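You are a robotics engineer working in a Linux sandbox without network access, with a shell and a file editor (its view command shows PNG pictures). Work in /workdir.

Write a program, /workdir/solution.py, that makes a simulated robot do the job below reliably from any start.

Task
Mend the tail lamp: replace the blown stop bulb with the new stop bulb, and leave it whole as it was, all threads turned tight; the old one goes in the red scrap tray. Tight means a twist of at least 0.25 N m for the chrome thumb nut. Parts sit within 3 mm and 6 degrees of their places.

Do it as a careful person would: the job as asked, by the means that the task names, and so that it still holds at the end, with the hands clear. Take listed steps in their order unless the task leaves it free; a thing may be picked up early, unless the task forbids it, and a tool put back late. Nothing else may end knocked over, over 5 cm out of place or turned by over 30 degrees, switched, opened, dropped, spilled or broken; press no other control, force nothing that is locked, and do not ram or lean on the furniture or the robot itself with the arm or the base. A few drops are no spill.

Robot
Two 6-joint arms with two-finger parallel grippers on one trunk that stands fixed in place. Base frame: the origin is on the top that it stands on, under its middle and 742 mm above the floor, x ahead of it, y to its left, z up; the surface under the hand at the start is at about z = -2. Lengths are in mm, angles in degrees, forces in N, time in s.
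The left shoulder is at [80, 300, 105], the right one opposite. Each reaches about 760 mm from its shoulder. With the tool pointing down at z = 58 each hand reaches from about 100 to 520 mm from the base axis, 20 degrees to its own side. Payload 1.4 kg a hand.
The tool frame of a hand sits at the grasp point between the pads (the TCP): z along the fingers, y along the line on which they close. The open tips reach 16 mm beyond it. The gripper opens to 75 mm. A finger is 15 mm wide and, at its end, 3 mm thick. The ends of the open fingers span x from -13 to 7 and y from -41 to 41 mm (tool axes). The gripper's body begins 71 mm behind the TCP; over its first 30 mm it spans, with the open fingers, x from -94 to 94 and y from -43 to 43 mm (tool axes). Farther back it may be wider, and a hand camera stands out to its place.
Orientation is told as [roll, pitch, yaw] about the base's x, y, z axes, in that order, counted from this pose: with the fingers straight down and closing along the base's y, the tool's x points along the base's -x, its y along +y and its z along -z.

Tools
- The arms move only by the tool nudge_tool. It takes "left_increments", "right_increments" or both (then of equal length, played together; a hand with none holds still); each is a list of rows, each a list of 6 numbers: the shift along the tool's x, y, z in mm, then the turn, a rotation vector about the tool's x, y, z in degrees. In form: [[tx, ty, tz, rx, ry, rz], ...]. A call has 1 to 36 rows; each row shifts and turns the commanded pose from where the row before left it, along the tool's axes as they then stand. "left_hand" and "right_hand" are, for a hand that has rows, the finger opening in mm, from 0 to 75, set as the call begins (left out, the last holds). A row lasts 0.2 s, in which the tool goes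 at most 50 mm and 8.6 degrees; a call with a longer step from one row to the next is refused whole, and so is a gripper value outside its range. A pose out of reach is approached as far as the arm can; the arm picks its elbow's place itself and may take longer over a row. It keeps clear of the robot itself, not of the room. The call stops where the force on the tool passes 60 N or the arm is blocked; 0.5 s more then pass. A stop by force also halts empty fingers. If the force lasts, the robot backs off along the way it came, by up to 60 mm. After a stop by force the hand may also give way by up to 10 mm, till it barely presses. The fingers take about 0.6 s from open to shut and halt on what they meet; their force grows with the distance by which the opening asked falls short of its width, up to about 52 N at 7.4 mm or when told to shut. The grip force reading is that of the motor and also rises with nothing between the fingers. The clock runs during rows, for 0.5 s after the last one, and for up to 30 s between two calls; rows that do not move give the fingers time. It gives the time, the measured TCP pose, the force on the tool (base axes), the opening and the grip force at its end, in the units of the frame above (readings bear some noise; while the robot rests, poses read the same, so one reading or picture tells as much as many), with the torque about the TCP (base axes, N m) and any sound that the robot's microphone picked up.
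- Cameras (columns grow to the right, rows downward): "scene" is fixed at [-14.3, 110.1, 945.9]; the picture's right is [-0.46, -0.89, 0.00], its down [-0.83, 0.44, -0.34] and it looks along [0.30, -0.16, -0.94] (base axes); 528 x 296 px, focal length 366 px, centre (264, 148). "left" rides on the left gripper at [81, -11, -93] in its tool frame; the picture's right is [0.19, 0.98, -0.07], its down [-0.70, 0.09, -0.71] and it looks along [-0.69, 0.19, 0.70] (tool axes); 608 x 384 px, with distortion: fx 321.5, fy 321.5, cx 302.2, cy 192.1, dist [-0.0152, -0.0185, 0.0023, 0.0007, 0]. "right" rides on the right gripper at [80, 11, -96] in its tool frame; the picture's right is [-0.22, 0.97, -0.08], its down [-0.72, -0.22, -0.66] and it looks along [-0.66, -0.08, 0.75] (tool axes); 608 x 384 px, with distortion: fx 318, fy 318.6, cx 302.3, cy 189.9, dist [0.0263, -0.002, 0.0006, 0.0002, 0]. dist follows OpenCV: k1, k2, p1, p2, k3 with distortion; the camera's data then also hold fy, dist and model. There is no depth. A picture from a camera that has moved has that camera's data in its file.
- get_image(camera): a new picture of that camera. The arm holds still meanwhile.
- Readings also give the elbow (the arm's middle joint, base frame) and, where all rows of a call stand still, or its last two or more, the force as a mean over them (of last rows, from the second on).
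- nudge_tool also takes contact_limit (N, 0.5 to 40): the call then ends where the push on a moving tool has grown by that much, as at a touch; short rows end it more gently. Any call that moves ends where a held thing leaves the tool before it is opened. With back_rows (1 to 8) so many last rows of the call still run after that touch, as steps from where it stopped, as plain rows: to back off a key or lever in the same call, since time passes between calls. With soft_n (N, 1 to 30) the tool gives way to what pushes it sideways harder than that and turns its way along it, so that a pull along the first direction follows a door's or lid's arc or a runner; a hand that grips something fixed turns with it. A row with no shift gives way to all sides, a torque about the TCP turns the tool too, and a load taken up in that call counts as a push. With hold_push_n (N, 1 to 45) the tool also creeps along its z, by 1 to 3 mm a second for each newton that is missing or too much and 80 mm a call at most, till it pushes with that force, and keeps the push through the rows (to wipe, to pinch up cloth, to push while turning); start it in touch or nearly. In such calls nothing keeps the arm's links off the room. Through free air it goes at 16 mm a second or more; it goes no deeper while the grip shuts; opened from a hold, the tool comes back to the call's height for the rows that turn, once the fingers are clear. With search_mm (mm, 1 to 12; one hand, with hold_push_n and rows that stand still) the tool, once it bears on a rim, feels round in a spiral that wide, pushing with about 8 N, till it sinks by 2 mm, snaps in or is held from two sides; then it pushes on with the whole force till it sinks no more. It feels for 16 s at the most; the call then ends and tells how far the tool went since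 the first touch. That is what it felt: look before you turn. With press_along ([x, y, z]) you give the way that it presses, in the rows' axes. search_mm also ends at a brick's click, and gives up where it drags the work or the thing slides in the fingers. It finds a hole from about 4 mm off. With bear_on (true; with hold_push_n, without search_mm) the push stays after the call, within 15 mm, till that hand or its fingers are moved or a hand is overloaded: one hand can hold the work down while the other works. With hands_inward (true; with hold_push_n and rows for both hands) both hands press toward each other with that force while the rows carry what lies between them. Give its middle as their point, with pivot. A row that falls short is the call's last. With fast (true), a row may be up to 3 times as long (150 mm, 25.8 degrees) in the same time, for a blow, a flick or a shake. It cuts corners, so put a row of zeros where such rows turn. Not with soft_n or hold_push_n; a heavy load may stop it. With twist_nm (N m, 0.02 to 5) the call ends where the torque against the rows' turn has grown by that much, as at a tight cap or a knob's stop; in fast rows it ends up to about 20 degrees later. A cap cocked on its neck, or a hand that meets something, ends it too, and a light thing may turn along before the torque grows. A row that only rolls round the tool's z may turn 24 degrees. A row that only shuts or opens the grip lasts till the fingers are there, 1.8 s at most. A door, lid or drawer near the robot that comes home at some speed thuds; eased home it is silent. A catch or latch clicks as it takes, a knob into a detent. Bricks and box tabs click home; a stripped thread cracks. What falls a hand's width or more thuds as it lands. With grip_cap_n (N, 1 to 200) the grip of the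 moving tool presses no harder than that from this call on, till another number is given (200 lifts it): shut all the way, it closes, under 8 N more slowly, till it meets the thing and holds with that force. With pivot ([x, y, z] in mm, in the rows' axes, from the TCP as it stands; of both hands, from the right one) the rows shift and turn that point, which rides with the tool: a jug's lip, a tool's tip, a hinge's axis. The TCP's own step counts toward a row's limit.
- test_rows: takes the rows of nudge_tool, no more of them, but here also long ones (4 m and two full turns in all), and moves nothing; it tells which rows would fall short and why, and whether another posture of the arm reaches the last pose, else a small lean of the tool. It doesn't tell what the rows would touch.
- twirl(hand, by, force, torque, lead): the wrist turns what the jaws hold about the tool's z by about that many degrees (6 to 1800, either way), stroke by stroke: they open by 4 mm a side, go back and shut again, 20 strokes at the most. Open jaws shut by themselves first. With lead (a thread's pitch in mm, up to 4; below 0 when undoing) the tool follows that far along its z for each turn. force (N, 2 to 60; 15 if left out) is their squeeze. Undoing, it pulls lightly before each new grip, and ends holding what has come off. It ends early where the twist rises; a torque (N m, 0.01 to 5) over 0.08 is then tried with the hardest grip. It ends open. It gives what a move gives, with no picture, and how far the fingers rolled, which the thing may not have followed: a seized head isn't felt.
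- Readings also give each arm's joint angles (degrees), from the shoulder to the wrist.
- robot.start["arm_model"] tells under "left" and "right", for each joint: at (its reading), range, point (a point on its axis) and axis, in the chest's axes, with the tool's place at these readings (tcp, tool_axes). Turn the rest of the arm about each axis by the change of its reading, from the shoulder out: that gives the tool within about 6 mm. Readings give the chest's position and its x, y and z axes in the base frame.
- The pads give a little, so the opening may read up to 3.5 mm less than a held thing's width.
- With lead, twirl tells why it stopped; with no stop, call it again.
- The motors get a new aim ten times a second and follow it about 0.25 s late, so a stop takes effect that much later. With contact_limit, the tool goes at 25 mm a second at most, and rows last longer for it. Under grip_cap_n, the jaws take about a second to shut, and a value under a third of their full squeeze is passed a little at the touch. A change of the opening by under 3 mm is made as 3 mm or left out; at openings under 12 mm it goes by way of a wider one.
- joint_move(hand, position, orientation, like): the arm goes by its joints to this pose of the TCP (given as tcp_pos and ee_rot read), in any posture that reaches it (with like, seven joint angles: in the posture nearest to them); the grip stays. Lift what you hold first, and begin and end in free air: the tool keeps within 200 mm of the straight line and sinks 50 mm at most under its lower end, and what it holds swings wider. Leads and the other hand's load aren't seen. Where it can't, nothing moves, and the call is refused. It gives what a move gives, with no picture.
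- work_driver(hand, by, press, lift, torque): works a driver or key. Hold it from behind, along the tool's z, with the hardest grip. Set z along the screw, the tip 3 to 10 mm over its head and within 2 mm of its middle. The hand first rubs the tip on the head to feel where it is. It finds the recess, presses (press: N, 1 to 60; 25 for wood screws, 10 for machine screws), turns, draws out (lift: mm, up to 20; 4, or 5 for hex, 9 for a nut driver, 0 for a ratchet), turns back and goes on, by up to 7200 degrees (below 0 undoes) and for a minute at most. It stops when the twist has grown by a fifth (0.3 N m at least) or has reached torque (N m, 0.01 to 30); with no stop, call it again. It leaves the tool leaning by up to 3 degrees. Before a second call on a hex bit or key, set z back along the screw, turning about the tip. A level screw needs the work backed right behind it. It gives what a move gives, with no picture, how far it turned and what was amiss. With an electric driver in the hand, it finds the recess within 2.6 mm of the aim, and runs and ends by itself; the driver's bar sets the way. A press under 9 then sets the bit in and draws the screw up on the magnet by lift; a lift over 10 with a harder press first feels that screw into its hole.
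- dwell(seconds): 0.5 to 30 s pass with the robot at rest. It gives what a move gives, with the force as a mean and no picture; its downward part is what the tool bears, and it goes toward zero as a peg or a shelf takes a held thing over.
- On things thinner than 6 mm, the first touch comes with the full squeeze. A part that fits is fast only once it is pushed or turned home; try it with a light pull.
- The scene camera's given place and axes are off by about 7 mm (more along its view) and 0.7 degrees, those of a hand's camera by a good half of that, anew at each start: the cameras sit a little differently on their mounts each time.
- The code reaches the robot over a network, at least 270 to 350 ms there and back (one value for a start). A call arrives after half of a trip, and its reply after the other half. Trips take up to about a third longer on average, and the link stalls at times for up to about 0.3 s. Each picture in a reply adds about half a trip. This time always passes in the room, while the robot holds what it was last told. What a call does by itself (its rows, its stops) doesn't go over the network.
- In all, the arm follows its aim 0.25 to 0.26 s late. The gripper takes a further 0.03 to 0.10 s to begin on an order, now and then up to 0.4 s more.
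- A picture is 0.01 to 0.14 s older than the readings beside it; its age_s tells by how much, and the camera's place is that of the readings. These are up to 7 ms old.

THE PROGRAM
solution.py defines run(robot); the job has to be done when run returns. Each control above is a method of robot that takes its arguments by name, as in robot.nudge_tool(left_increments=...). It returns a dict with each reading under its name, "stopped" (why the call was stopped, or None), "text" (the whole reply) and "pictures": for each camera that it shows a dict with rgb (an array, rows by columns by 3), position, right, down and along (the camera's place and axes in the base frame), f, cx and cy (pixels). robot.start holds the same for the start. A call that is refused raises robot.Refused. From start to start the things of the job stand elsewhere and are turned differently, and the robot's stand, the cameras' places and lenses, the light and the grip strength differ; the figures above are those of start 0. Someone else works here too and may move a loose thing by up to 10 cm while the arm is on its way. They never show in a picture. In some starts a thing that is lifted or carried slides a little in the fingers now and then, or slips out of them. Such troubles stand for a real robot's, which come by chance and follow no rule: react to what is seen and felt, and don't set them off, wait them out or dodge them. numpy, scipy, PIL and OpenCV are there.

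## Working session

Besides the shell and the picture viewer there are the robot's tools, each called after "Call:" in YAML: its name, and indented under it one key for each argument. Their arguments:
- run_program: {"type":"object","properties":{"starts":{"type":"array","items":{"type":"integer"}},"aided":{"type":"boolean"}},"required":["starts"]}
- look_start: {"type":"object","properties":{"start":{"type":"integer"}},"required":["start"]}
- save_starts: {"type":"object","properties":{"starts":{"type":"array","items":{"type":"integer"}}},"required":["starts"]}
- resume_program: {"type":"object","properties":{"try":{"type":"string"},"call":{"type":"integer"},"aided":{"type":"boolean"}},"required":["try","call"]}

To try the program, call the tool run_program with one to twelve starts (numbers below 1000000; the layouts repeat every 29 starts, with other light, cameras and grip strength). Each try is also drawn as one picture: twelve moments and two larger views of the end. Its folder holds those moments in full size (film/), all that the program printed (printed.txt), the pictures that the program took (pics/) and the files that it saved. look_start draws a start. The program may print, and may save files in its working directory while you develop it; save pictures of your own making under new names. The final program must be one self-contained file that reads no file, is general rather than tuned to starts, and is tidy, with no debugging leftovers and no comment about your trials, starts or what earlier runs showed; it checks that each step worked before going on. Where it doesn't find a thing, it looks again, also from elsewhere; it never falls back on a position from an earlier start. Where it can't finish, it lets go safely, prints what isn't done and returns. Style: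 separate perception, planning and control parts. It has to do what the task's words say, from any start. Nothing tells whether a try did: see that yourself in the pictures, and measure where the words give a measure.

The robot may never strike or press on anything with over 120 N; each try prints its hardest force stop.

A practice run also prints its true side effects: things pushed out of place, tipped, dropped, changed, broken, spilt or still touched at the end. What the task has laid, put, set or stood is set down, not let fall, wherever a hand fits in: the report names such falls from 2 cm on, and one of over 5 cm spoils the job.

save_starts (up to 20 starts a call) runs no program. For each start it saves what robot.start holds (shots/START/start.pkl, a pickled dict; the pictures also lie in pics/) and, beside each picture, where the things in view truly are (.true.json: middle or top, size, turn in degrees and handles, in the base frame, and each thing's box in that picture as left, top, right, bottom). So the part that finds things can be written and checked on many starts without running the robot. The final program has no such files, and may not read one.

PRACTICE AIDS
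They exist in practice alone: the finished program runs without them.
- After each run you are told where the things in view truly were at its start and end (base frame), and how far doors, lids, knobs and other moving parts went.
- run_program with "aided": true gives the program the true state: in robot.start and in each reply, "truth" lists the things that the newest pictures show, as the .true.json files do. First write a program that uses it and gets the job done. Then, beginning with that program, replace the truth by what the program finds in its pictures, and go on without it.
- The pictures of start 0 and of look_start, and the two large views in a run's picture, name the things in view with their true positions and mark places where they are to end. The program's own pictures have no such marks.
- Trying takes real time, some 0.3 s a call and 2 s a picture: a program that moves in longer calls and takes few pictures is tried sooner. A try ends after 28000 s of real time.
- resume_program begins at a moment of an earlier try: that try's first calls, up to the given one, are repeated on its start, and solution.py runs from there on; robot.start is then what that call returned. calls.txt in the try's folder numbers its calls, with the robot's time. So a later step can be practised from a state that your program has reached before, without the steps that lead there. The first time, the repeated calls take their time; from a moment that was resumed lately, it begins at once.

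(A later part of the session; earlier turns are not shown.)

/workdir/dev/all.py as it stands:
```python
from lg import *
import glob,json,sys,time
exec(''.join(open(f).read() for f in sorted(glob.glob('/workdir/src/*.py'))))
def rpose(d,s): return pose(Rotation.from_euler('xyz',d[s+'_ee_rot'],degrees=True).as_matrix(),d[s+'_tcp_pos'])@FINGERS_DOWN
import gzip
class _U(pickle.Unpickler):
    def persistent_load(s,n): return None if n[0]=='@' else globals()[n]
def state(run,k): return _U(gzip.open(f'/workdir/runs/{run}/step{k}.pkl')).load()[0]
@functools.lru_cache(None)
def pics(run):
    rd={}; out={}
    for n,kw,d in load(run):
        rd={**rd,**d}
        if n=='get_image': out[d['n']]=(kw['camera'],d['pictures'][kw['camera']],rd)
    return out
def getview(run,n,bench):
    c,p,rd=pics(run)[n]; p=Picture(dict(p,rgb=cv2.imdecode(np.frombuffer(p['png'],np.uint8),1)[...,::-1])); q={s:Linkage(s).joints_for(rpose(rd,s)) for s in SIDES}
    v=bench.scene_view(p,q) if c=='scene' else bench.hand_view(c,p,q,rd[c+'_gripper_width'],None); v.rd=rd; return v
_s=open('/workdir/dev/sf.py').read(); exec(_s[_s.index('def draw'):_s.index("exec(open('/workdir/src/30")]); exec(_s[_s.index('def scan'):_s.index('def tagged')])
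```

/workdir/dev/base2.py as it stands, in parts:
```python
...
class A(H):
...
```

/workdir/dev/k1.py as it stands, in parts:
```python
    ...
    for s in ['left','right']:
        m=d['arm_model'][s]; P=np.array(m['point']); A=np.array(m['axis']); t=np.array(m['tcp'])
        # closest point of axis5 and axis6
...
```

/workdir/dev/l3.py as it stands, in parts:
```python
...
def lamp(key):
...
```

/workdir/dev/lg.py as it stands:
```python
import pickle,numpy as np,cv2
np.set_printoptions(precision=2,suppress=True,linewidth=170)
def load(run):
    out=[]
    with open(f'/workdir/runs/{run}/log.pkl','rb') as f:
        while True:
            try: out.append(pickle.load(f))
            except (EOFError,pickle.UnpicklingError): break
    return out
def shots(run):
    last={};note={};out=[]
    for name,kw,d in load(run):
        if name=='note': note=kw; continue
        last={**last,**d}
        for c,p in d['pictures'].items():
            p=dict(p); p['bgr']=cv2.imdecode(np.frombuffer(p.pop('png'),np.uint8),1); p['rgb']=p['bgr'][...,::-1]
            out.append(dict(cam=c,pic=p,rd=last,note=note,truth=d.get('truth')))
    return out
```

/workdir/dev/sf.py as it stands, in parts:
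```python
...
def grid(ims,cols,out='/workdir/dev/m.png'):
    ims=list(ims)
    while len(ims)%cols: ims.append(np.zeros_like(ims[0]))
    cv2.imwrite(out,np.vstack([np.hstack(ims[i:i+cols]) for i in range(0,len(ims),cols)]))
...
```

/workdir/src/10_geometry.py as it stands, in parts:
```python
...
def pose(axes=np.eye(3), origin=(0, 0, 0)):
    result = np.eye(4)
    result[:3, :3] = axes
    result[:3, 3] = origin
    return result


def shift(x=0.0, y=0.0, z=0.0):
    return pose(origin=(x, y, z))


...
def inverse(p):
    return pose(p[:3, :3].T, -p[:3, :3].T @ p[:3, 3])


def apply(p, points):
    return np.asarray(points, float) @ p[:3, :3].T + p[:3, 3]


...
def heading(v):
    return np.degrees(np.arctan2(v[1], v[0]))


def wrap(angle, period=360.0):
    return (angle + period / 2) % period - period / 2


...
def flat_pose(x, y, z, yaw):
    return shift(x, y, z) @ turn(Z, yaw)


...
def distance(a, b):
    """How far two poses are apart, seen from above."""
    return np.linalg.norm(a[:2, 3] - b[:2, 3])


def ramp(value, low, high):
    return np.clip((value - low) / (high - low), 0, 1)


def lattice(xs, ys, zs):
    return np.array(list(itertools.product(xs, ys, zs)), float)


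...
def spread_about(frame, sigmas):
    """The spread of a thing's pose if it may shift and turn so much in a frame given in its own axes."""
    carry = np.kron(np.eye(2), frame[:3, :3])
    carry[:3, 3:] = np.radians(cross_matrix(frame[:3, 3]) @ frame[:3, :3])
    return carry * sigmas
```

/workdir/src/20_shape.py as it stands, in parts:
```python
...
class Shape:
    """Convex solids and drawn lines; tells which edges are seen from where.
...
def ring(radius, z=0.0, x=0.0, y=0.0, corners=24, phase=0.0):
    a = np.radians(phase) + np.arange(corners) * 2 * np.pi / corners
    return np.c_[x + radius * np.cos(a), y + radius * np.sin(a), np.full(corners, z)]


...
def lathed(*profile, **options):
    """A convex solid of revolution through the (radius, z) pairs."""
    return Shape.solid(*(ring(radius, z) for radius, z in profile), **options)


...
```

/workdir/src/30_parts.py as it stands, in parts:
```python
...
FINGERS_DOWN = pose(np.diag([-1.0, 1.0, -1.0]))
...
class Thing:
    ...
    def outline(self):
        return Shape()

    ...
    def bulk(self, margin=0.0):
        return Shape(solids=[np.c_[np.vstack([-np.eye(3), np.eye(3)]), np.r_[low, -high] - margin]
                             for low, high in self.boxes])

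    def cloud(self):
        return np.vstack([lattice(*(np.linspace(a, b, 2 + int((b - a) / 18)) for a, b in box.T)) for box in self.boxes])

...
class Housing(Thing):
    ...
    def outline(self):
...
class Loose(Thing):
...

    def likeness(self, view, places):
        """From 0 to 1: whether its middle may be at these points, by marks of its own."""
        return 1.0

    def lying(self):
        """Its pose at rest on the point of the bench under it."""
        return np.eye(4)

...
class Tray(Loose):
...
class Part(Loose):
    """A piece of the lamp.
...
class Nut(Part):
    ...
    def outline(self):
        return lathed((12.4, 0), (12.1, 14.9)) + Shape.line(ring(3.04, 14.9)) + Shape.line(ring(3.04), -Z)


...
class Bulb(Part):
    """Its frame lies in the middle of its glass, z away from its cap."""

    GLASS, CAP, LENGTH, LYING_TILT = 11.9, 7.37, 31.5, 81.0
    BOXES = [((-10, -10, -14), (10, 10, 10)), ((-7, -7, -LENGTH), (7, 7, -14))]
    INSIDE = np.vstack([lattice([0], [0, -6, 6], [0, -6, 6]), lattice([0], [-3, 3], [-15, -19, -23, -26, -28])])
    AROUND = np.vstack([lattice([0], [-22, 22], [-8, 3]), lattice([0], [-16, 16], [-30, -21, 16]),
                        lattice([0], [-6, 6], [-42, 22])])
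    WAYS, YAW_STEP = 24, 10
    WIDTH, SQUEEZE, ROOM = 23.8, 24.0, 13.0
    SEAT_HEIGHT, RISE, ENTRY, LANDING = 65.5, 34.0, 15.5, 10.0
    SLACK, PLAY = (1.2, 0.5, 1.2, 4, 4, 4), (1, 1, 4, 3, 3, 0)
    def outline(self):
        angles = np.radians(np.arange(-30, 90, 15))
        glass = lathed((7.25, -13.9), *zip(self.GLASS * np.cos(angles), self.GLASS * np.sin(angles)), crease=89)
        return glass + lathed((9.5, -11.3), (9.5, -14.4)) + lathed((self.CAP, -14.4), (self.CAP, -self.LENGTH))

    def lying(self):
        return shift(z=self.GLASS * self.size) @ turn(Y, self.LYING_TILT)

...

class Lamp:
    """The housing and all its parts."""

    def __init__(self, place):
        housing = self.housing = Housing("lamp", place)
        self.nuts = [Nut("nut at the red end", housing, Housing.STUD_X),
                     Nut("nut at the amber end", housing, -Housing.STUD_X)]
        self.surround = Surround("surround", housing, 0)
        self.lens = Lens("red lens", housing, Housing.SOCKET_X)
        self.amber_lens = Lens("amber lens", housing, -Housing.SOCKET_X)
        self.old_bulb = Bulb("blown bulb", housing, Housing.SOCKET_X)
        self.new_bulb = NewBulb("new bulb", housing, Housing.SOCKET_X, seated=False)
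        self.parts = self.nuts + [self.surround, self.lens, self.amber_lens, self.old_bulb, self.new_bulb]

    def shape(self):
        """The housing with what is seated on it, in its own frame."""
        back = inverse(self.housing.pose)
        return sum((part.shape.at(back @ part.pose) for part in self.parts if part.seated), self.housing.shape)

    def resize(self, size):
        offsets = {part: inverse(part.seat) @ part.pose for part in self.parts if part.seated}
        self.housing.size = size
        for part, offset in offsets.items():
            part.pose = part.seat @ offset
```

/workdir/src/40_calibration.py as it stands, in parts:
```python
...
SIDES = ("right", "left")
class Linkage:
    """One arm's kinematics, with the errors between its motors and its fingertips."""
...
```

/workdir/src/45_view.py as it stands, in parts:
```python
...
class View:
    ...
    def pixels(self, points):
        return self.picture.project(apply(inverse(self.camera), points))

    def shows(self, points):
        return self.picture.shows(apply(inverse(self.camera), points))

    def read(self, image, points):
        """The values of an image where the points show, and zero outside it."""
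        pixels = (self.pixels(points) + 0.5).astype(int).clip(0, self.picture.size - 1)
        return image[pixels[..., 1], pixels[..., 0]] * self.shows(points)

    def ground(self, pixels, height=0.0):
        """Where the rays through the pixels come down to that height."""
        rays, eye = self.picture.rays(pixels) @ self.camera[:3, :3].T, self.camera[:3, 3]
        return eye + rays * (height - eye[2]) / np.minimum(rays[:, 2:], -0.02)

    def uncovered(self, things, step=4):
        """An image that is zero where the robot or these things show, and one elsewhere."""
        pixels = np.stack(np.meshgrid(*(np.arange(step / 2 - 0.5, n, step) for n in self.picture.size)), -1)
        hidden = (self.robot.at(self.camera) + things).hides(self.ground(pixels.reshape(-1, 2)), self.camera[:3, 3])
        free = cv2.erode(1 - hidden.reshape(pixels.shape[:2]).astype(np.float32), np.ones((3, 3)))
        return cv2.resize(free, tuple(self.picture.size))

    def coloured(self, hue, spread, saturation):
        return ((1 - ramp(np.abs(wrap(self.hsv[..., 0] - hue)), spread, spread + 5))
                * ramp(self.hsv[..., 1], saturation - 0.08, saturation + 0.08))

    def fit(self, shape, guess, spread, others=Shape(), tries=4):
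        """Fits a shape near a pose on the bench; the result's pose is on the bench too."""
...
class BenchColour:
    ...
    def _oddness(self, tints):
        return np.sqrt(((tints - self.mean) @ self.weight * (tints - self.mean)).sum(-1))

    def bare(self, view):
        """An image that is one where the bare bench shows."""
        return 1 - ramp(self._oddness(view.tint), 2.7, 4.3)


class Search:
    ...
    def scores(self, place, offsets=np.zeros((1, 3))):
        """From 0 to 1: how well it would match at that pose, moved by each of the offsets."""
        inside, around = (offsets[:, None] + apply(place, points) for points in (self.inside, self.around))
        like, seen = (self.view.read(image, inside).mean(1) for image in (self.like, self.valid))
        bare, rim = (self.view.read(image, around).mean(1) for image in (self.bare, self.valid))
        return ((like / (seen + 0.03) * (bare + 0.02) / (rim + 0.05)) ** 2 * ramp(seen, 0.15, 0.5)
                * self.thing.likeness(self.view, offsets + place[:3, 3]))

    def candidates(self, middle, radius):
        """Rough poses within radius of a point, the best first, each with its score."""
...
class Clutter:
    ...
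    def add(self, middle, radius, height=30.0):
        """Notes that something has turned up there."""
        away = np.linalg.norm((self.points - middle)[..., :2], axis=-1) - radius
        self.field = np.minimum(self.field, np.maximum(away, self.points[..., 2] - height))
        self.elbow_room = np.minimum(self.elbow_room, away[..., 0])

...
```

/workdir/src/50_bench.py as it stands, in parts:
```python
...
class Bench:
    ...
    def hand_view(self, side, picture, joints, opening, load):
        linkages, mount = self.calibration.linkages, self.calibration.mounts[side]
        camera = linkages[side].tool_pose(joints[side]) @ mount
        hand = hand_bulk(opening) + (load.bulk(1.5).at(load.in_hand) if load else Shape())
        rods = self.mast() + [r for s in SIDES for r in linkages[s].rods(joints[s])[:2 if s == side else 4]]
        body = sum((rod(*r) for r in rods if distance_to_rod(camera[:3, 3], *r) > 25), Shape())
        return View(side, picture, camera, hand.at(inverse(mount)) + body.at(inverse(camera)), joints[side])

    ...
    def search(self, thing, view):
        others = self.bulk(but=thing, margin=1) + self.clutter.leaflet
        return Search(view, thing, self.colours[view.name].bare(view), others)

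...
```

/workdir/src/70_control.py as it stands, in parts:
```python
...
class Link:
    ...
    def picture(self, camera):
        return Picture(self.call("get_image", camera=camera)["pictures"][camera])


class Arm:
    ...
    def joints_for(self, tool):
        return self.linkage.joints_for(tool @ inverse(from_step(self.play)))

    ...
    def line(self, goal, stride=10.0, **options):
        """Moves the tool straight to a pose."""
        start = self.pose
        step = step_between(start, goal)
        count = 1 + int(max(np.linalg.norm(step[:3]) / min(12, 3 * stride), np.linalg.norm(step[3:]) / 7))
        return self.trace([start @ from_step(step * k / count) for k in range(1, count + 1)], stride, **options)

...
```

View /workdir/dev/m.png

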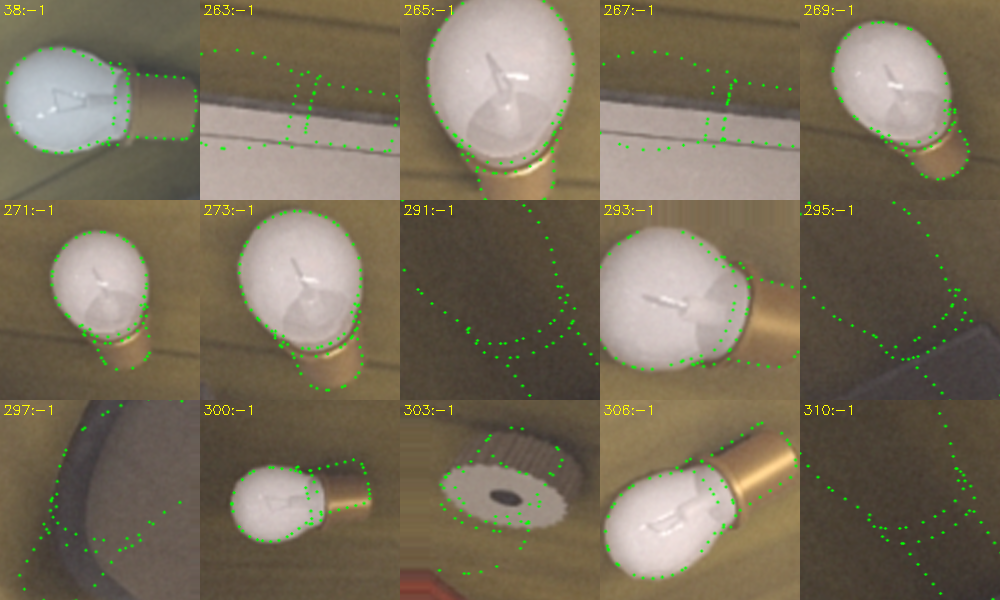

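```bash
cd /workdir && cat > dev/ed.py <<'E'
import glob
def rep(old,new,count=1):
    hits=[f for f in glob.glob('/workdir/src/*.py')+['/workdir/dev/hook.py'] if old in open(f).read()]
    assert len(hits)==1,(hits,old[:80]); s=open(hits[0]).read(); assert count==0 or s.count(old)==count,(s.count(old),old[:80]); open(hits[0],'w').write(s.replace(old,new))
def between(a,b,new):
    "replace from the start of a up to (not including) b"
    hits=[f for f in glob.glob('/workdir/src/*.py') if a in open(f).read()]
    assert len(hits)==1,(hits,a); s=open(hits[0]).read(); assert s.count(a)==1,a; i=s.index(a); j=s.index(b,i+len(a)) if b else len(s); open(hits[0],'w').write(s[:i]+new+s[j:])
E
cd dev && python3 - <<'E'
from ed import *
rep('''        return lathed((12.4, 0), (12.1, 14.9)) + Shape.line(ring(3.04, 14.9)) + Shape.line(ring(3.04), -Z)
''','''        bore = Shape.line(ring(3.2, 14.9)) + Shape.line(ring(3.2), -Z)
        return lathed((12.12, 4), (12.12, 14.9)) + lathed((8, 0), (8, 4)) + bore
''')
rep("GLASS, CAP, LENGTH, LYING_TILT = 11.9, 7.37, 31.5, 81.0","GLASS, CAP, LENGTH, LYING_TILT = 11.9, 7.47, 32.65, 81.0")
between('''        angles = np.radians(np.arange(-30, 90, 15))''','''    def lying(self):
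        return shift(z=self.GLASS''','''        angles = np.radians(np.arange(-15, 90, 15))
        dome = zip(self.GLASS * np.cos(angles), 12.3 * np.sin(angles))
        profiles = [[(7.8, -15.15), (8.8, -11.5), (10.58, -8), *dome], [(7.8, -15.15), (9.26, -15.85), (9.26, -17.2)],
                    [(self.CAP, -17.2), (self.CAP, -31.7), (5.07, -self.LENGTH)]]
        return sum((lathed(*profile, crease=100) for profile in profiles), Shape())

    def likeness(self, view, place, offsets):
        """Its brass cap is warmer in colour than its glass."""
        glass, cap = (view.read(view.tint.sum(2), offsets[:, None] + apply(place, lattice([0], ys, zs)))
                      for ys, zs in (((-6, 0, 6), (-6, 0, 6)), ((-4, 0, 4), (-25, -29))))
        return ramp(np.median(cap, axis=1) - np.percentile(glass, 75, axis=1), -0.1, 0.2)

''')
between('''    def likeness(self, view, places):
        """Its glass is paler''','''

class Lamp''','''    def likeness(self, view, place, offsets):
        """Its glass is also paler than the bench."""
        middles = (offsets + place[:3, 3])[:, None]
        glass, bench = (np.median(view.read(view.pallor, middles + ring(radius, corners=8)), axis=1) for radius in (5, 24))
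        return super().likeness(view, place, offsets) * ramp(glass / (bench + 1), 1.3, 1.8)
''')
rep('''    def likeness(self, view, places):
        """From 0 to 1: whether its middle may be at these points, by marks of its own."""''','''    def likeness(self, view, place, offsets):
        """From 0 to 1: whether marks of its own show at that pose, moved by each of the offsets."""''')
rep("self.thing.likeness(self.view, offsets + place[:3, 3]))","self.thing.likeness(self.view, place, offsets))")
E
cat sv.py | head -40; cat > b1.py <<'E'
from all import *
j=state('014_start0',6); b=j.bench
for p in b.lamp.parts: p.design=p.outline()
ims=[]
for n,(c,_,rd) in pics('014_start0').items():
    if not 259<n<436 or c=='scene': continue
    T=[t for t in rd.get('truth',[]) if t['name']=='new stop bulb']
    v=getview('014_start0',n,b); S=b.search(b.lamp.new_bulb,v); mid=v.ground([[300,190]])[0]
    tp=apply(b.calibration.stand,T[0]['centre']) if T else None
    o=[]
    for g,s in S.candidates(mid,250):
        spread = spread_about(inverse(pose(g[:3, :3])), [3, 3, 1.5, 0.3, 0.3, 8]); f=v.fit(b.lamp.new_bulb.shape,g,spread,S.others)
        o.append(f"{'T' if tp is not None and distance(g,shift(*tp))<30 else 'F'} s{s:.2f} m{f.match:.2f}/{f.count} dy{wrap(heading(f.pose[:3,2])-heading(g[:3,2])):.0f} h{heading(f.pose[:3,2]):.0f}")
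    if o or (tp is not None and v.shows(tp) and distance(v.camera,shift(*tp))<200): print(n,None if tp is None else int(np.linalg.norm(v.camera[:3,3]-tp)),o)
E
python3 b1.py
```

```text
from sf import *
import glob
for f in sorted(glob.glob('/workdir/src/4*')): exec(open(f).read())
RUNS=[59,60,61,64,68,74,75,80,85,86]
def survey(s):
    run=f'012_start{s}'; d=pickle.load(open(f'/workdir/runs/{run}/end.pkl','rb')); cal=Calibration.__new__(Calibration); cal.__dict__=d['cal']; cal.linkages=cal._unpack(cal.state)[0]
    V=[]; T={}; sh=whole_lamp(cal.size)
    for o in shots(run):
        c=o['cam']; p=Picture(o['pic'])
        for t in o['truth'] or []: T[t['name']]=t
        if c=='scene': v=View(c,p,cal.stand@p.stated)
        else:
            q=Linkage(c).joints_for(tool_of(o['rd'],c)); v=View(c,p,cal.linkages[c].tool_pose(q)@cal.mounts[c],hand_bulk(o['rd'][c+'_gripper_width']).at(inverse(cal.mounts[c])))
        if c=='scene':
            f=v.fit(sh,cal.lamp,[15,15,.01,.01,.01,1]); v.camera=cal.lamp@inverse(f.place)
        v.name=c; V.append(v)
    t=T['chrome lamp surround']; G=cal.lamp@inverse(flat_pose(*t['centre'][:2],T['red scrap tray']['foot_top_z'][0],t['yaw']))
    return cal,V,T,G
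263 200 ['T s0.88 m0.75/62 dy8 h-142', 'F s0.25 m0.18/52 dy-3 h-66']
265 150 ['T s0.89 m0.78/81 dy-3 h-143', 'F s0.37 m0.16/70 dy-14 h-74']
267 198 ['T s0.88 m0.78/61 dy10 h-142', 'F s0.30 m0.14/53 dy-1 h-61']
269 201 ['T s0.89 m0.81/62 dy8 h-142']
271 202 ['T s0.88 m0.76/58 dy7 h-143', 'F s0.26 m0.14/47 dy12 h-48']
273 162 ['T s0.89 m0.78/75 dy2 h-143']
279 139 ['F s0.78 m0.23/58 dy5 h-8', 'F s0.36 m0.23/42 dy-5 h-15']
283 146 ['T s0.59 m0.25/41 dy-1 h-21', 'F s0.37 m0.31/48 dy-2 h-82']
291 204 ['T s0.89 m0.66/61 dy1 h-82', 'F s0.51 m0.41/28 dy6 h-14']
293 173 ['T s0.88 m0.63/70 dy4 h-82']
295 200 ['T s0.89 m0.65/64 dy3 h-80']
297 169 ['T s0.89 m0.67/79 dy3 h-82', 'F s0.28 m0.23/49 dy0 h-120']
300 247 ['T s0.64 m0.69/54 dy3 h-82', 'F s0.36 m0.48/9 dy-7 h73']
303 197 ['T s0.89 m0.68/66 dy4 h-83', 'F s0.30 m0.31/31 dy4 h-71']
306 209 ['T s0.89 m0.71/61 dy4 h-83']
310 203 ['T s0.89 m0.69/62 dy2 h-83', 'F s0.25 m0.44/20 dy4 h-16']
313 291 ['T s0.89 m0.66/46 dy3 h-83', 'F s0.48 m0.37/19 dy4 h-96']
315 279 ['T s0.89 m0.62/48 dy1 h-84', 'F s0.32 m0.24/32 dy-5 h-65']
317 303 ['F s0.29 m0.19/32 dy-10 h-80']
323 453 ['F s0.52 m0.18/31 dy3 h63']
325 512 ['F s0.49 m0.20/34 dy4 h61']
327 569 ['F s0.30 m0.33/24 dy14 h-176']
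331 200 ['T s0.89 m0.64/66 dy4 h-83', 'F s0.38 m0.29/22 dy-18 h62', 'F s0.32 m0.21/32 dy8 h-42']
335 413 ['F s0.40 m0.17/68 dy10 h80']
342 194 ['F s0.31 m0.20/44 dy-12 h-72']
345 208 ['F s0.26 m0.15/44 dy-8 h-64']
350 401 ['T s0.68 m0.66/34 dy4 h-81']
360 171 ['T s0.89 m0.66/77 dy3 h-82', 'F s0.46 m0.32/35 dy1 h-69']
362 200 ['T s0.89 m0.66/65 dy3 h-82']
365 209 ['F s0.39 m0.35/12 dy-16 h-131', 'F s0.34 m0.27/36 dy-1 h99', 'F s0.31 m0.18/32 dy-6 h54']
377 205 ['F s0.36 m0.27/32 dy-8 h147']
379 184 ['F s0.58 m0.30/19 dy17 h87']
388 416 ['F s0.32 m0.37/19 dy-10 h-170']
390 504 ['F s0.39 m0.24/44 dy1 h54', 'F s0.30 m0.33/25 dy2 h172']
396 319 ['F s0.29 m0.22/42 dy-2 h123']
398 238 ['F s0.35 m0.23/22 dy-4 h56', 'F s0.26 m0.33/41 dy-2 h128']
402 203 ['T s0.89 m0.67/62 dy3 h-82']
405 155 ['F s0.58 m0.26/26 dy12 h-8']
408 206 ['F s0.41 m0.28/20 dy-11 h-131', 'F s0.34 m0.29/28 dy-20 h-130', 'F s0.33 m0.13/36 dy4 h139']
414 548 ['F s0.33 m0.18/32 dy21 h-179', 'F s0.31 m0.22/29 dy-13 h-93']
429 246 ['T s0.80 m0.66/57 dy-12 h-82', 'F s0.47 m0.37/33 dy11 h-139']
431 184 ['T s0.86 m0.78/74 dy-2 h-82']
435 169 ['T s0.73 m0.72/78 dy-12 h-82']
```

```bash
cd /workdir/dev && python3 - <<'E'
from all import *
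print([n for n in pics('014_start0') if 200<n<260 or n<40])
for s in (0,1,2,3,4,5,6,7):
    for t in json.load(open(f'/workdir/shots/{s}/pics/000_scene.true.json'))['things']:
        if 'tray' in t['name'] : print({k:v for k,v in t.items() if k not in('box','name')})
E
python3 o.py 014_start0 2 0.9 547x346 241:- 210:- 253:- 251:-
```

```text
[4, 6, 8, 10, 12, 14, 16, 18, 19, 21, 23, 25, 28, 30, 32, 35, 38, 207, 210, 214, 222, 230, 233, 241, 244, 252, 255]
{'top': [293.0, 202.0, 2.0], 'size': [105.0, 80.0], 'yaw': -66.0}
{'centre': [293.0, 202.0, 11.0], 'size': [113.0, 88.0, 26.0], 'yaw': -66.0, 'tilt': 0, 'foot_top_z': [-2.0, 24.0]}
{'top': [247.0, 306.0, 2.0], 'size': [105.0, 80.0], 'yaw': 127.0}
{'centre': [247.0, 306.0, 11.0], 'size': [113.0, 88.0, 28.0], 'yaw': 127.0, 'tilt': 0, 'foot_top_z': [-3.0, 25.0]}
{'top': [293.0, 488.0, -2.0], 'size': [94.0, 80.0], 'yaw': -104.0}
{'centre': [293.0, 488.0, 6.0], 'size': [102.0, 88.0, 25.0], 'yaw': -104.0, 'tilt': 0, 'foot_top_z': [-6.0, 19.0]}
{'top': [148.0, 510.0, -2.0], 'size': [109.0, 84.0], 'yaw': -63.0}
{'centre': [148.0, 510.0, 7.0], 'size': [118.0, 92.0, 25.0], 'yaw': -63.0, 'tilt': 0, 'foot_top_z': [-6.0, 19.0]}
{'top': [251.0, 179.0, 0.0], 'size': [101.0, 79.0], 'yaw': -109.0}
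{'centre': [251.0, 179.0, 9.0], 'size': [109.0, 86.0, 25.0], 'yaw': -109.0, 'tilt': 0, 'foot_top_z': [-4.0, 21.0]}
{'centre': [324.0, 414.0, 9.0], 'size': [111.0, 97.0, 25.0], 'yaw': -82.0, 'tilt': 0, 'foot_top_z': [-3.0, 21.0]}
{'top': [243.0, 350.0, 3.0], 'size': [100.0, 83.0], 'yaw': 165.0}
{'centre': [243.0, 350.0, 11.0], 'size': [108.0, 91.0, 25.0], 'yaw': 165.0, 'tilt': 0, 'foot_top_z': [-1.0, 24.0]}
{'top': [259.0, 182.0, -5.0], 'size': [106.0, 78.0], 'yaw': -104.0}
{'centre': [259.0, 182.0, 4.0], 'size': [114.0, 86.0, 25.0], 'yaw': -104.0, 'tilt': 0, 'foot_top_z': [-8.0, 16.0]}Traceback (most recent call last):
  File "/workdir/dev/o.py", line 10, in <module>
    s,*c=s.split('@'); n,*k=s.split(':'); n=int(n); im=cv2.imdecode(np.frombuffer(P[n],np.uint8),1); im=cv2.resize((255*(im/255)**.8).astype(np.uint8),None,fx=sc,fy=sc,interpolation=cv2.INTER_CUBIC if sc>1 else cv2.INTER_AREA)
                                                                                  ~^^^
KeyError: 253
```

```bash
cd /workdir/dev && python3 o.py 014_start0 2 0.9 547x346 241:- 210:- 255:- 252:-
```

```text
(no output)
```

View /workdir/dev/m.png

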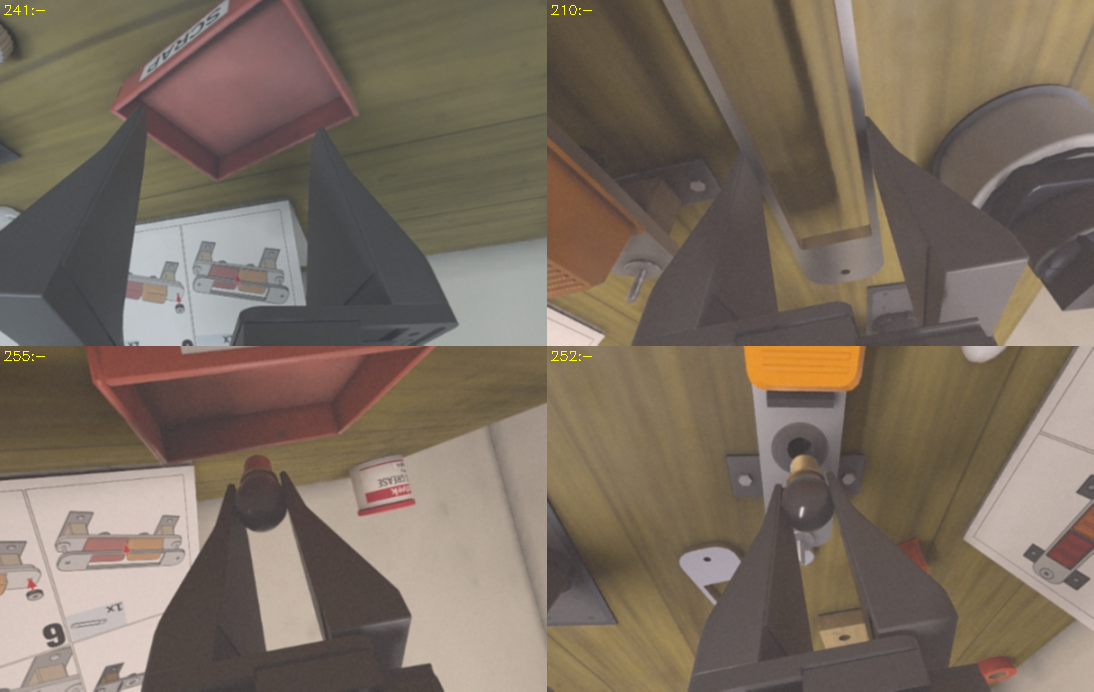

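```bash
cd /workdir/dev && python3 - <<'E'
from ed import *
between('''class Tray(Loose):''','''class Part(Loose)''','''class Tray(Loose):
    FLOOR = 4.0
    BOXES = [((-60, -49, 0), (60, 49, FLOOR)), ((-60, -49, 0), (-47, 49, 28)), ((47, -49, 0), (60, 49, 28)),
             ((-60, -49, 0), (60, -37, 28)), ((-60, 37, 0), (60, 49, 28))]
    INSIDE = lattice([0, -48, -24, 24, 48], [0, -40, 40], [22, 2])
    AROUND = np.vstack([lattice([-84, 84], [-25, 0, 25], [12]), lattice([-36, -12, 12, 36], [-73, 73], [12])])

    def colour(self, view):
        """Red, with the label and what lies in it painted over."""
        reach = 5 if view.name == "scene" else 21
        return cv2.morphologyEx(view.coloured(0, 20, 0.27), cv2.MORPH_CLOSE, np.ones((reach, reach)))


''')
E
cat > b2.py <<'E'
from all import *
j=state('014_start0',3); b=j.bench
v=getview('014_start0',210,b); s=b.lamp.surround; s.in_hand=inverse(shift(z=17.5)@FINGERS_DOWN); q={k:Linkage(k).joints_for(rpose(v.rd,k)) for k in SIDES}
v=b.hand_view('right',v.picture,q,55.3,s); m=v.uncovered(b.bulk(margin=2))*(1-b.colours['right'].bare(v)); im=v.picture.rgb[...,::-1].copy(); im[...,2]=np.maximum(im[...,2],255*m)
fp=(apply(flat_pose(150,-70,0,97.5),s.cloud())[:,None]*(X+Y)+ring(8,corners=4)).reshape(-1,3)
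for p in v.pixels(fp): cv2.circle(im,tuple(int(x) for x in p),1,(0,255,0),-1)
cv2.imwrite('m.png',im); s.in_hand=None
for n in (4,6,12,14,16,19,28,30,32,35,241,255):
    v=getview('014_start0',n,b); print(n,[(g[:2,3].round().tolist(),round(wrap(heading(g[:3,0]),180)),round(float(sc),2)) for g,sc in b.search(b.tray,v).candidates((290,200),200)])
E
python3 b2.py
```

```text
4 []
6 [([295.0, 215.0], -65, 0.87), ([276.0, 250.0], -60, 0.35), ([306.0, 171.0], -80, 0.28)]
12 [([310.0, 198.0], 18, 0.32)]
14 [([296.0, 204.0], -64, 0.63)]
16 [([293.0, 199.0], -66, 0.72), ([321.0, 164.0], 66, 0.46), ([333.0, 221.0], -66, 0.33)]
19 [([294.0, 213.0], -66, 0.77)]
28 []
30 []
32 [([290.0, 211.0], -65, 0.73), ([267.0, 246.0], -54, 0.28)]
35 [([294.0, 213.0], -66, 0.51)]
241 [([292.0, 202.0], -63, 0.56)]
255 [([320.0, 234.0], -68, 0.54), ([332.0, 273.0], 51, 0.26), ([281.0, 214.0], -67, 0.25)][ WARN:0@0.833] global loadsave.cpp:1063 imwrite_ Unsupported depth image for selected encoder is fallbacked to CV_8U.
```

View /workdir/dev/m.png

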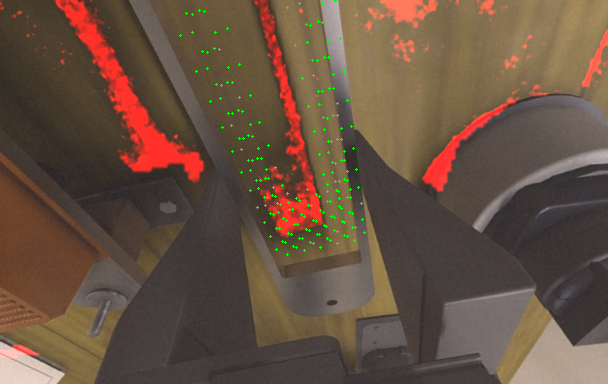

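```bash
cd /workdir/dev && cat > b3.py <<'E'
from all import *
j=state('014_start0',1); b=j.bench
ims=[]
for side,ns,tests in (('right',(4,6,8,10),(210,252)),('left',(12,14,16,18),(241,))):
    V=[getview('014_start0',n,b) for n in ns]
    feat=lambda v:np.dstack([v.tint,np.log(cv2.GaussianBlur(cv2.medianBlur(v.picture.rgb,5),(0,0),1)[...,1]+4)])
    points = lattice(range(80, 360, 8), range(-480, 480, 8), [0])
    T=np.vstack([np.stack([v.read(feat(v)[..., k], points) for k in range(3)], 1)[v.read(v.uncovered(b.bulk()), points) > 0.99] for v in V])
    c=b.colours[side]; ok=c._oddness(T[:,:2])<3.2; U=T[ok]; A=np.c_[np.ones(len(U)),U[:,2]]; co=np.linalg.lstsq(A,U[:,:2],rcond=None)[0]; r=U[:,:2]-A@co
    print(side,co,U.mean(0),U.std(0),r.std(0),np.linalg.eigh(np.cov(r.T)))
    for n in tests:
        v=getview('014_start0',n,b); F=feat(v); o1=c._oddness(v.tint); o2=c._oddness(v.tint-co[0]-F[...,2:]*co[1]+c.mean)
        ims+=[cv2.resize(cv2.applyColorMap((o*25).clip(0,255).astype(np.uint8),cv2.COLORMAP_JET),None,fx=.6,fy=.6,interpolation=cv2.INTER_AREA) for o in (o1,o2)]
grid(ims[::2]+ims[1::2],3)
E
python3 b3.py
```

```text
right [[ 0.16 -0.69]
 [ 0.    0.24]] [0.18 0.4  4.54] [0.01 0.05 0.15] [0.01 0.03] EighResult(eigenvalues=array([0., 0.]), eigenvectors=array([[-1.  ,  0.04],
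       [ 0.04,  1.  ]]))
left [[-0.01 -0.64]
 [ 0.01  0.2 ]] [0.04 0.28 4.52] [0.01 0.04 0.11] [0.01 0.03] EighResult(eigenvalues=array([0., 0.]), eigenvectors=array([[-1.  ,  0.07],
       [ 0.07,  1.  ]]))
```

View /workdir/dev/m.png

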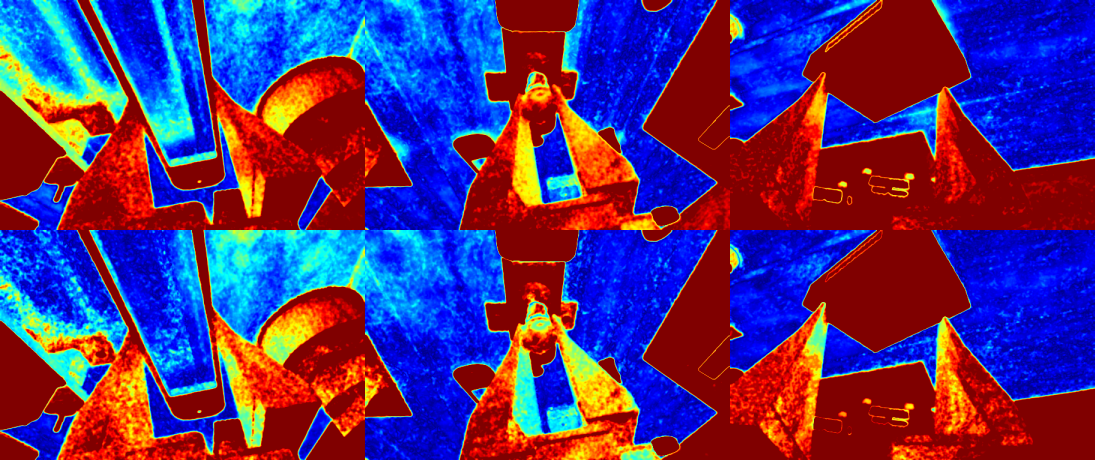

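```bash
cd /workdir && grep -A6 'hold_push' runs/014_start0/trace.txt | cut -c1-260; grep 'XX press' runs/015_start0/trace.txt; grep -B1 -A1 'heard' runs/014_start0/trace.txt | cut -c1-200
```

```text
  #463 nudge hold_push_n=6.0 press_along=[0.82 0.04 0.57] search_mm=4 right=5 t=1296.0 [ 297.3 -128.7   76.7] [-22.1 -59.7 104. ] [1.2 2.  7.3] w 21.8 19.6 >> the right tool went since the first touch: [0.1, -1.5, -3.4]
  #464 nudge right=4 t=1297.7 [ 295.6 -130.    76.9] [-20.5 -59.2 102.6] [2.4 1.5 3.7] w 21.8 20.1 
  #465 nudge right=4 t=1299.4 [ 293.3 -132.4   77.2] [-18.8 -58.7 100.8] [1.6 1.5 3.5] w 21.8 19.7 
  #466 nudge right=4 t=1301.1 [ 291.5 -133.4   77.3] [-17.4 -58.4  99.4] [2.1 1.4 2.7] w 21.8 20.2 
pressed (6,) {'search_mm': 4} [ 5.41 -0.16 12.1 ] [2.1 1.4 2.7]
release new bulb [ 292.8 -129.9   75.7] tilt 10.4 yaw 85.3 vs seat [ 5.41 -0.16 12.1 ]
  #467 nudge right=1 right_hand=36.12 t=1302.5 [ 279.3 -139.5   66.9] [ -9.5 -56.9  92. ] [-0.1 -0.5  2.6] w 35.7 0.1 
--
  #482 nudge hold_push_n=30.0 press_along=[-0.01 -0.    1.  ] right=20 t=1336.6 [ 280.4 -132.2   57.4] [ -1.3   2.1 -66.7] [-1.3 -5.8 30.5] w 21.8 24.9 
  #483 nudge right=4 t=1338.2 [ 282.3 -131.4   59.3] [ -1.1   2.1 -66.7] [-1.6 -4.5 22.7] w 21.8 24.9 
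pressed (30,) {'rows': 20} [  1.15   0.38 -11.53] [-1.6 -4.5 22.7]
release new bulb [ 288.6 -129.4   52.1] tilt 0.3 yaw -67.5 vs seat [  1.15   0.38 -11.53]
  #484 nudge right=1 right_hand=36.11 t=1339.3 [ 288.3 -128.8   60.5] [  0.1   1.9 -66.8] [-1.1 -4.9 24.2] w 36.0 0.9 
  #485 nudge right=7 t=1341.5 [ 288.4 -129.8   64.6] [ -1.5   1.  -66.7] [-2.8 -2.4 -1.7] w 35.9 0.0 
  #486 get_i camera=right 
XX press 8 [-0.68  0.13  8.61] [-1.2 -0.4 -1.2]
XX press 0 [-0.48  0.7   2.62] [ 1.3 -0.5  2.6]
XX press -8 [-0.26  1.28  2.13] [ 0.9 -0.3  9. ]
XX press -16 [-0.04  1.67  1.49] [ 1.2 -2.5 14.3]
XX press -24 [-0.06  1.98  1.16] [ 0.  -2.3 19. ]
XX press -32 [-0.07  1.97  0.09] [-0.8 -4.4 23. ]
  #249 nudge right=7 t=768.4 [ 281.2 -134.8   65.6] [ -2.4   1.2 -66.6] [ -1.2   0.9 -13.2] w 21.6 20.0 
  #250 nudge right=6 t=770.5 [ 283.6 -133.3  100. ] [ -1.    1.4 -66.5] [-1.7  0.5  0. ] w 21.6 20.2 >> heard: pop
  #251 nudge right=1 t=771.6 [ 283.6 -133.5   98.4] [ -1.3   1.3 -66.5] [-1.5 -0.6 -0.4] w 21.6 20.5 
```

```bash
cd /workdir/dev && python3 - <<'E'
from lg import *
seen=set()
for n,kw,d in load('014_start0'):
    for k in d:
        if k not in seen and not k.startswith(('left_','right_')) and k not in('text','truth','pictures','arm_model'): seen.add(k); print(n,k,repr(d[k])[:100])
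    if d.get('stopped') and d['stopped'][-30:] not in seen: seen.add(d['stopped'][-30:]); print(d['stopped'])
E
grep -h "robot's body" ../runs/014_start0/trace.txt | cut -c1-420
```

```text
start stopped None
start time_s 0.0
start chest position [-0.0, 0.2, 105.1]
start chest axes [[1.0, 0.0, 0.0], [0.0, 1.0, 0.0], [0.0, 0.0, 1.0]]
nudge_tool right joints allow a turn about the tool's z of [90.0, -80.0]
nudge_tool n 1
nudge_tool left joints allow a turn about the tool's z of [80.0, -80.0]
get_image taken ''
nudge_tool stopped in row 8 (right hand) "the force on the tool changed by as much as was asked; the commanded pose now lies on the row's lin
stopped in row 8 (right hand): the force on the tool changed by as much as was asked; the commanded pose now lies on the row's line, as far along as the tool got
nudge_tool stopped in row 15 (right hand) "the force on the tool changed by as much as was asked; the commanded pose now lies on the row's lin
nudge_tool stopped in row 9 (right hand) "the force on the tool changed by as much as was asked; the commanded pose now lies on the row's lin
nudge_tool heard 'pop'
nudge_tool stopped in row 10 (right hand) "the force on the tool changed by as much as was asked; the commanded pose now lies on the row's lin
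nudge_tool stopped in row 3 (right hand) "the force on the tool changed by as much as was asked; the commanded pose now lies on the row's lin
nudge_tool right hand out of reach, approached as far as the arm can "row 1 (row 1: the arm would meet the robot's body; short by 6.0 mm and 0.0 degrees)"
nudge_tool left hand out of reach, approached as far as the arm can "row 9 (row 9: the arm would meet the robot's body; short by 15.0 mm and 2.0 degrees)"
nudge_tool the right tool went since the first touch [0.1, -1.5, -3.4]
  #299 nudge right=2 right_hand=75.0 t=885.4 [  83.3 -181.5   79.6] [ 5.2 -4.7 37.2] [-0.3  1.1  1.4] w 74.6 0.0 >> right hand out of reach, approached as far as the arm can: row 1 (row 1: the arm would meet the robot's body; short by 6.0 mm and 0.0 degrees)
  #423 nudge left=10 left_hand=75.0 t=1195.0 [ 141.8 -221.3   80.8] [  29.2  -37.1 -125.5] [ 0.3  3.5 -0.3] w 74.5 0.0 >> left hand out of reach, approached as far as the arm can: row 9 (row 9: the arm would meet the robot's body; short by 15.0 mm and 2.0 degrees)
```

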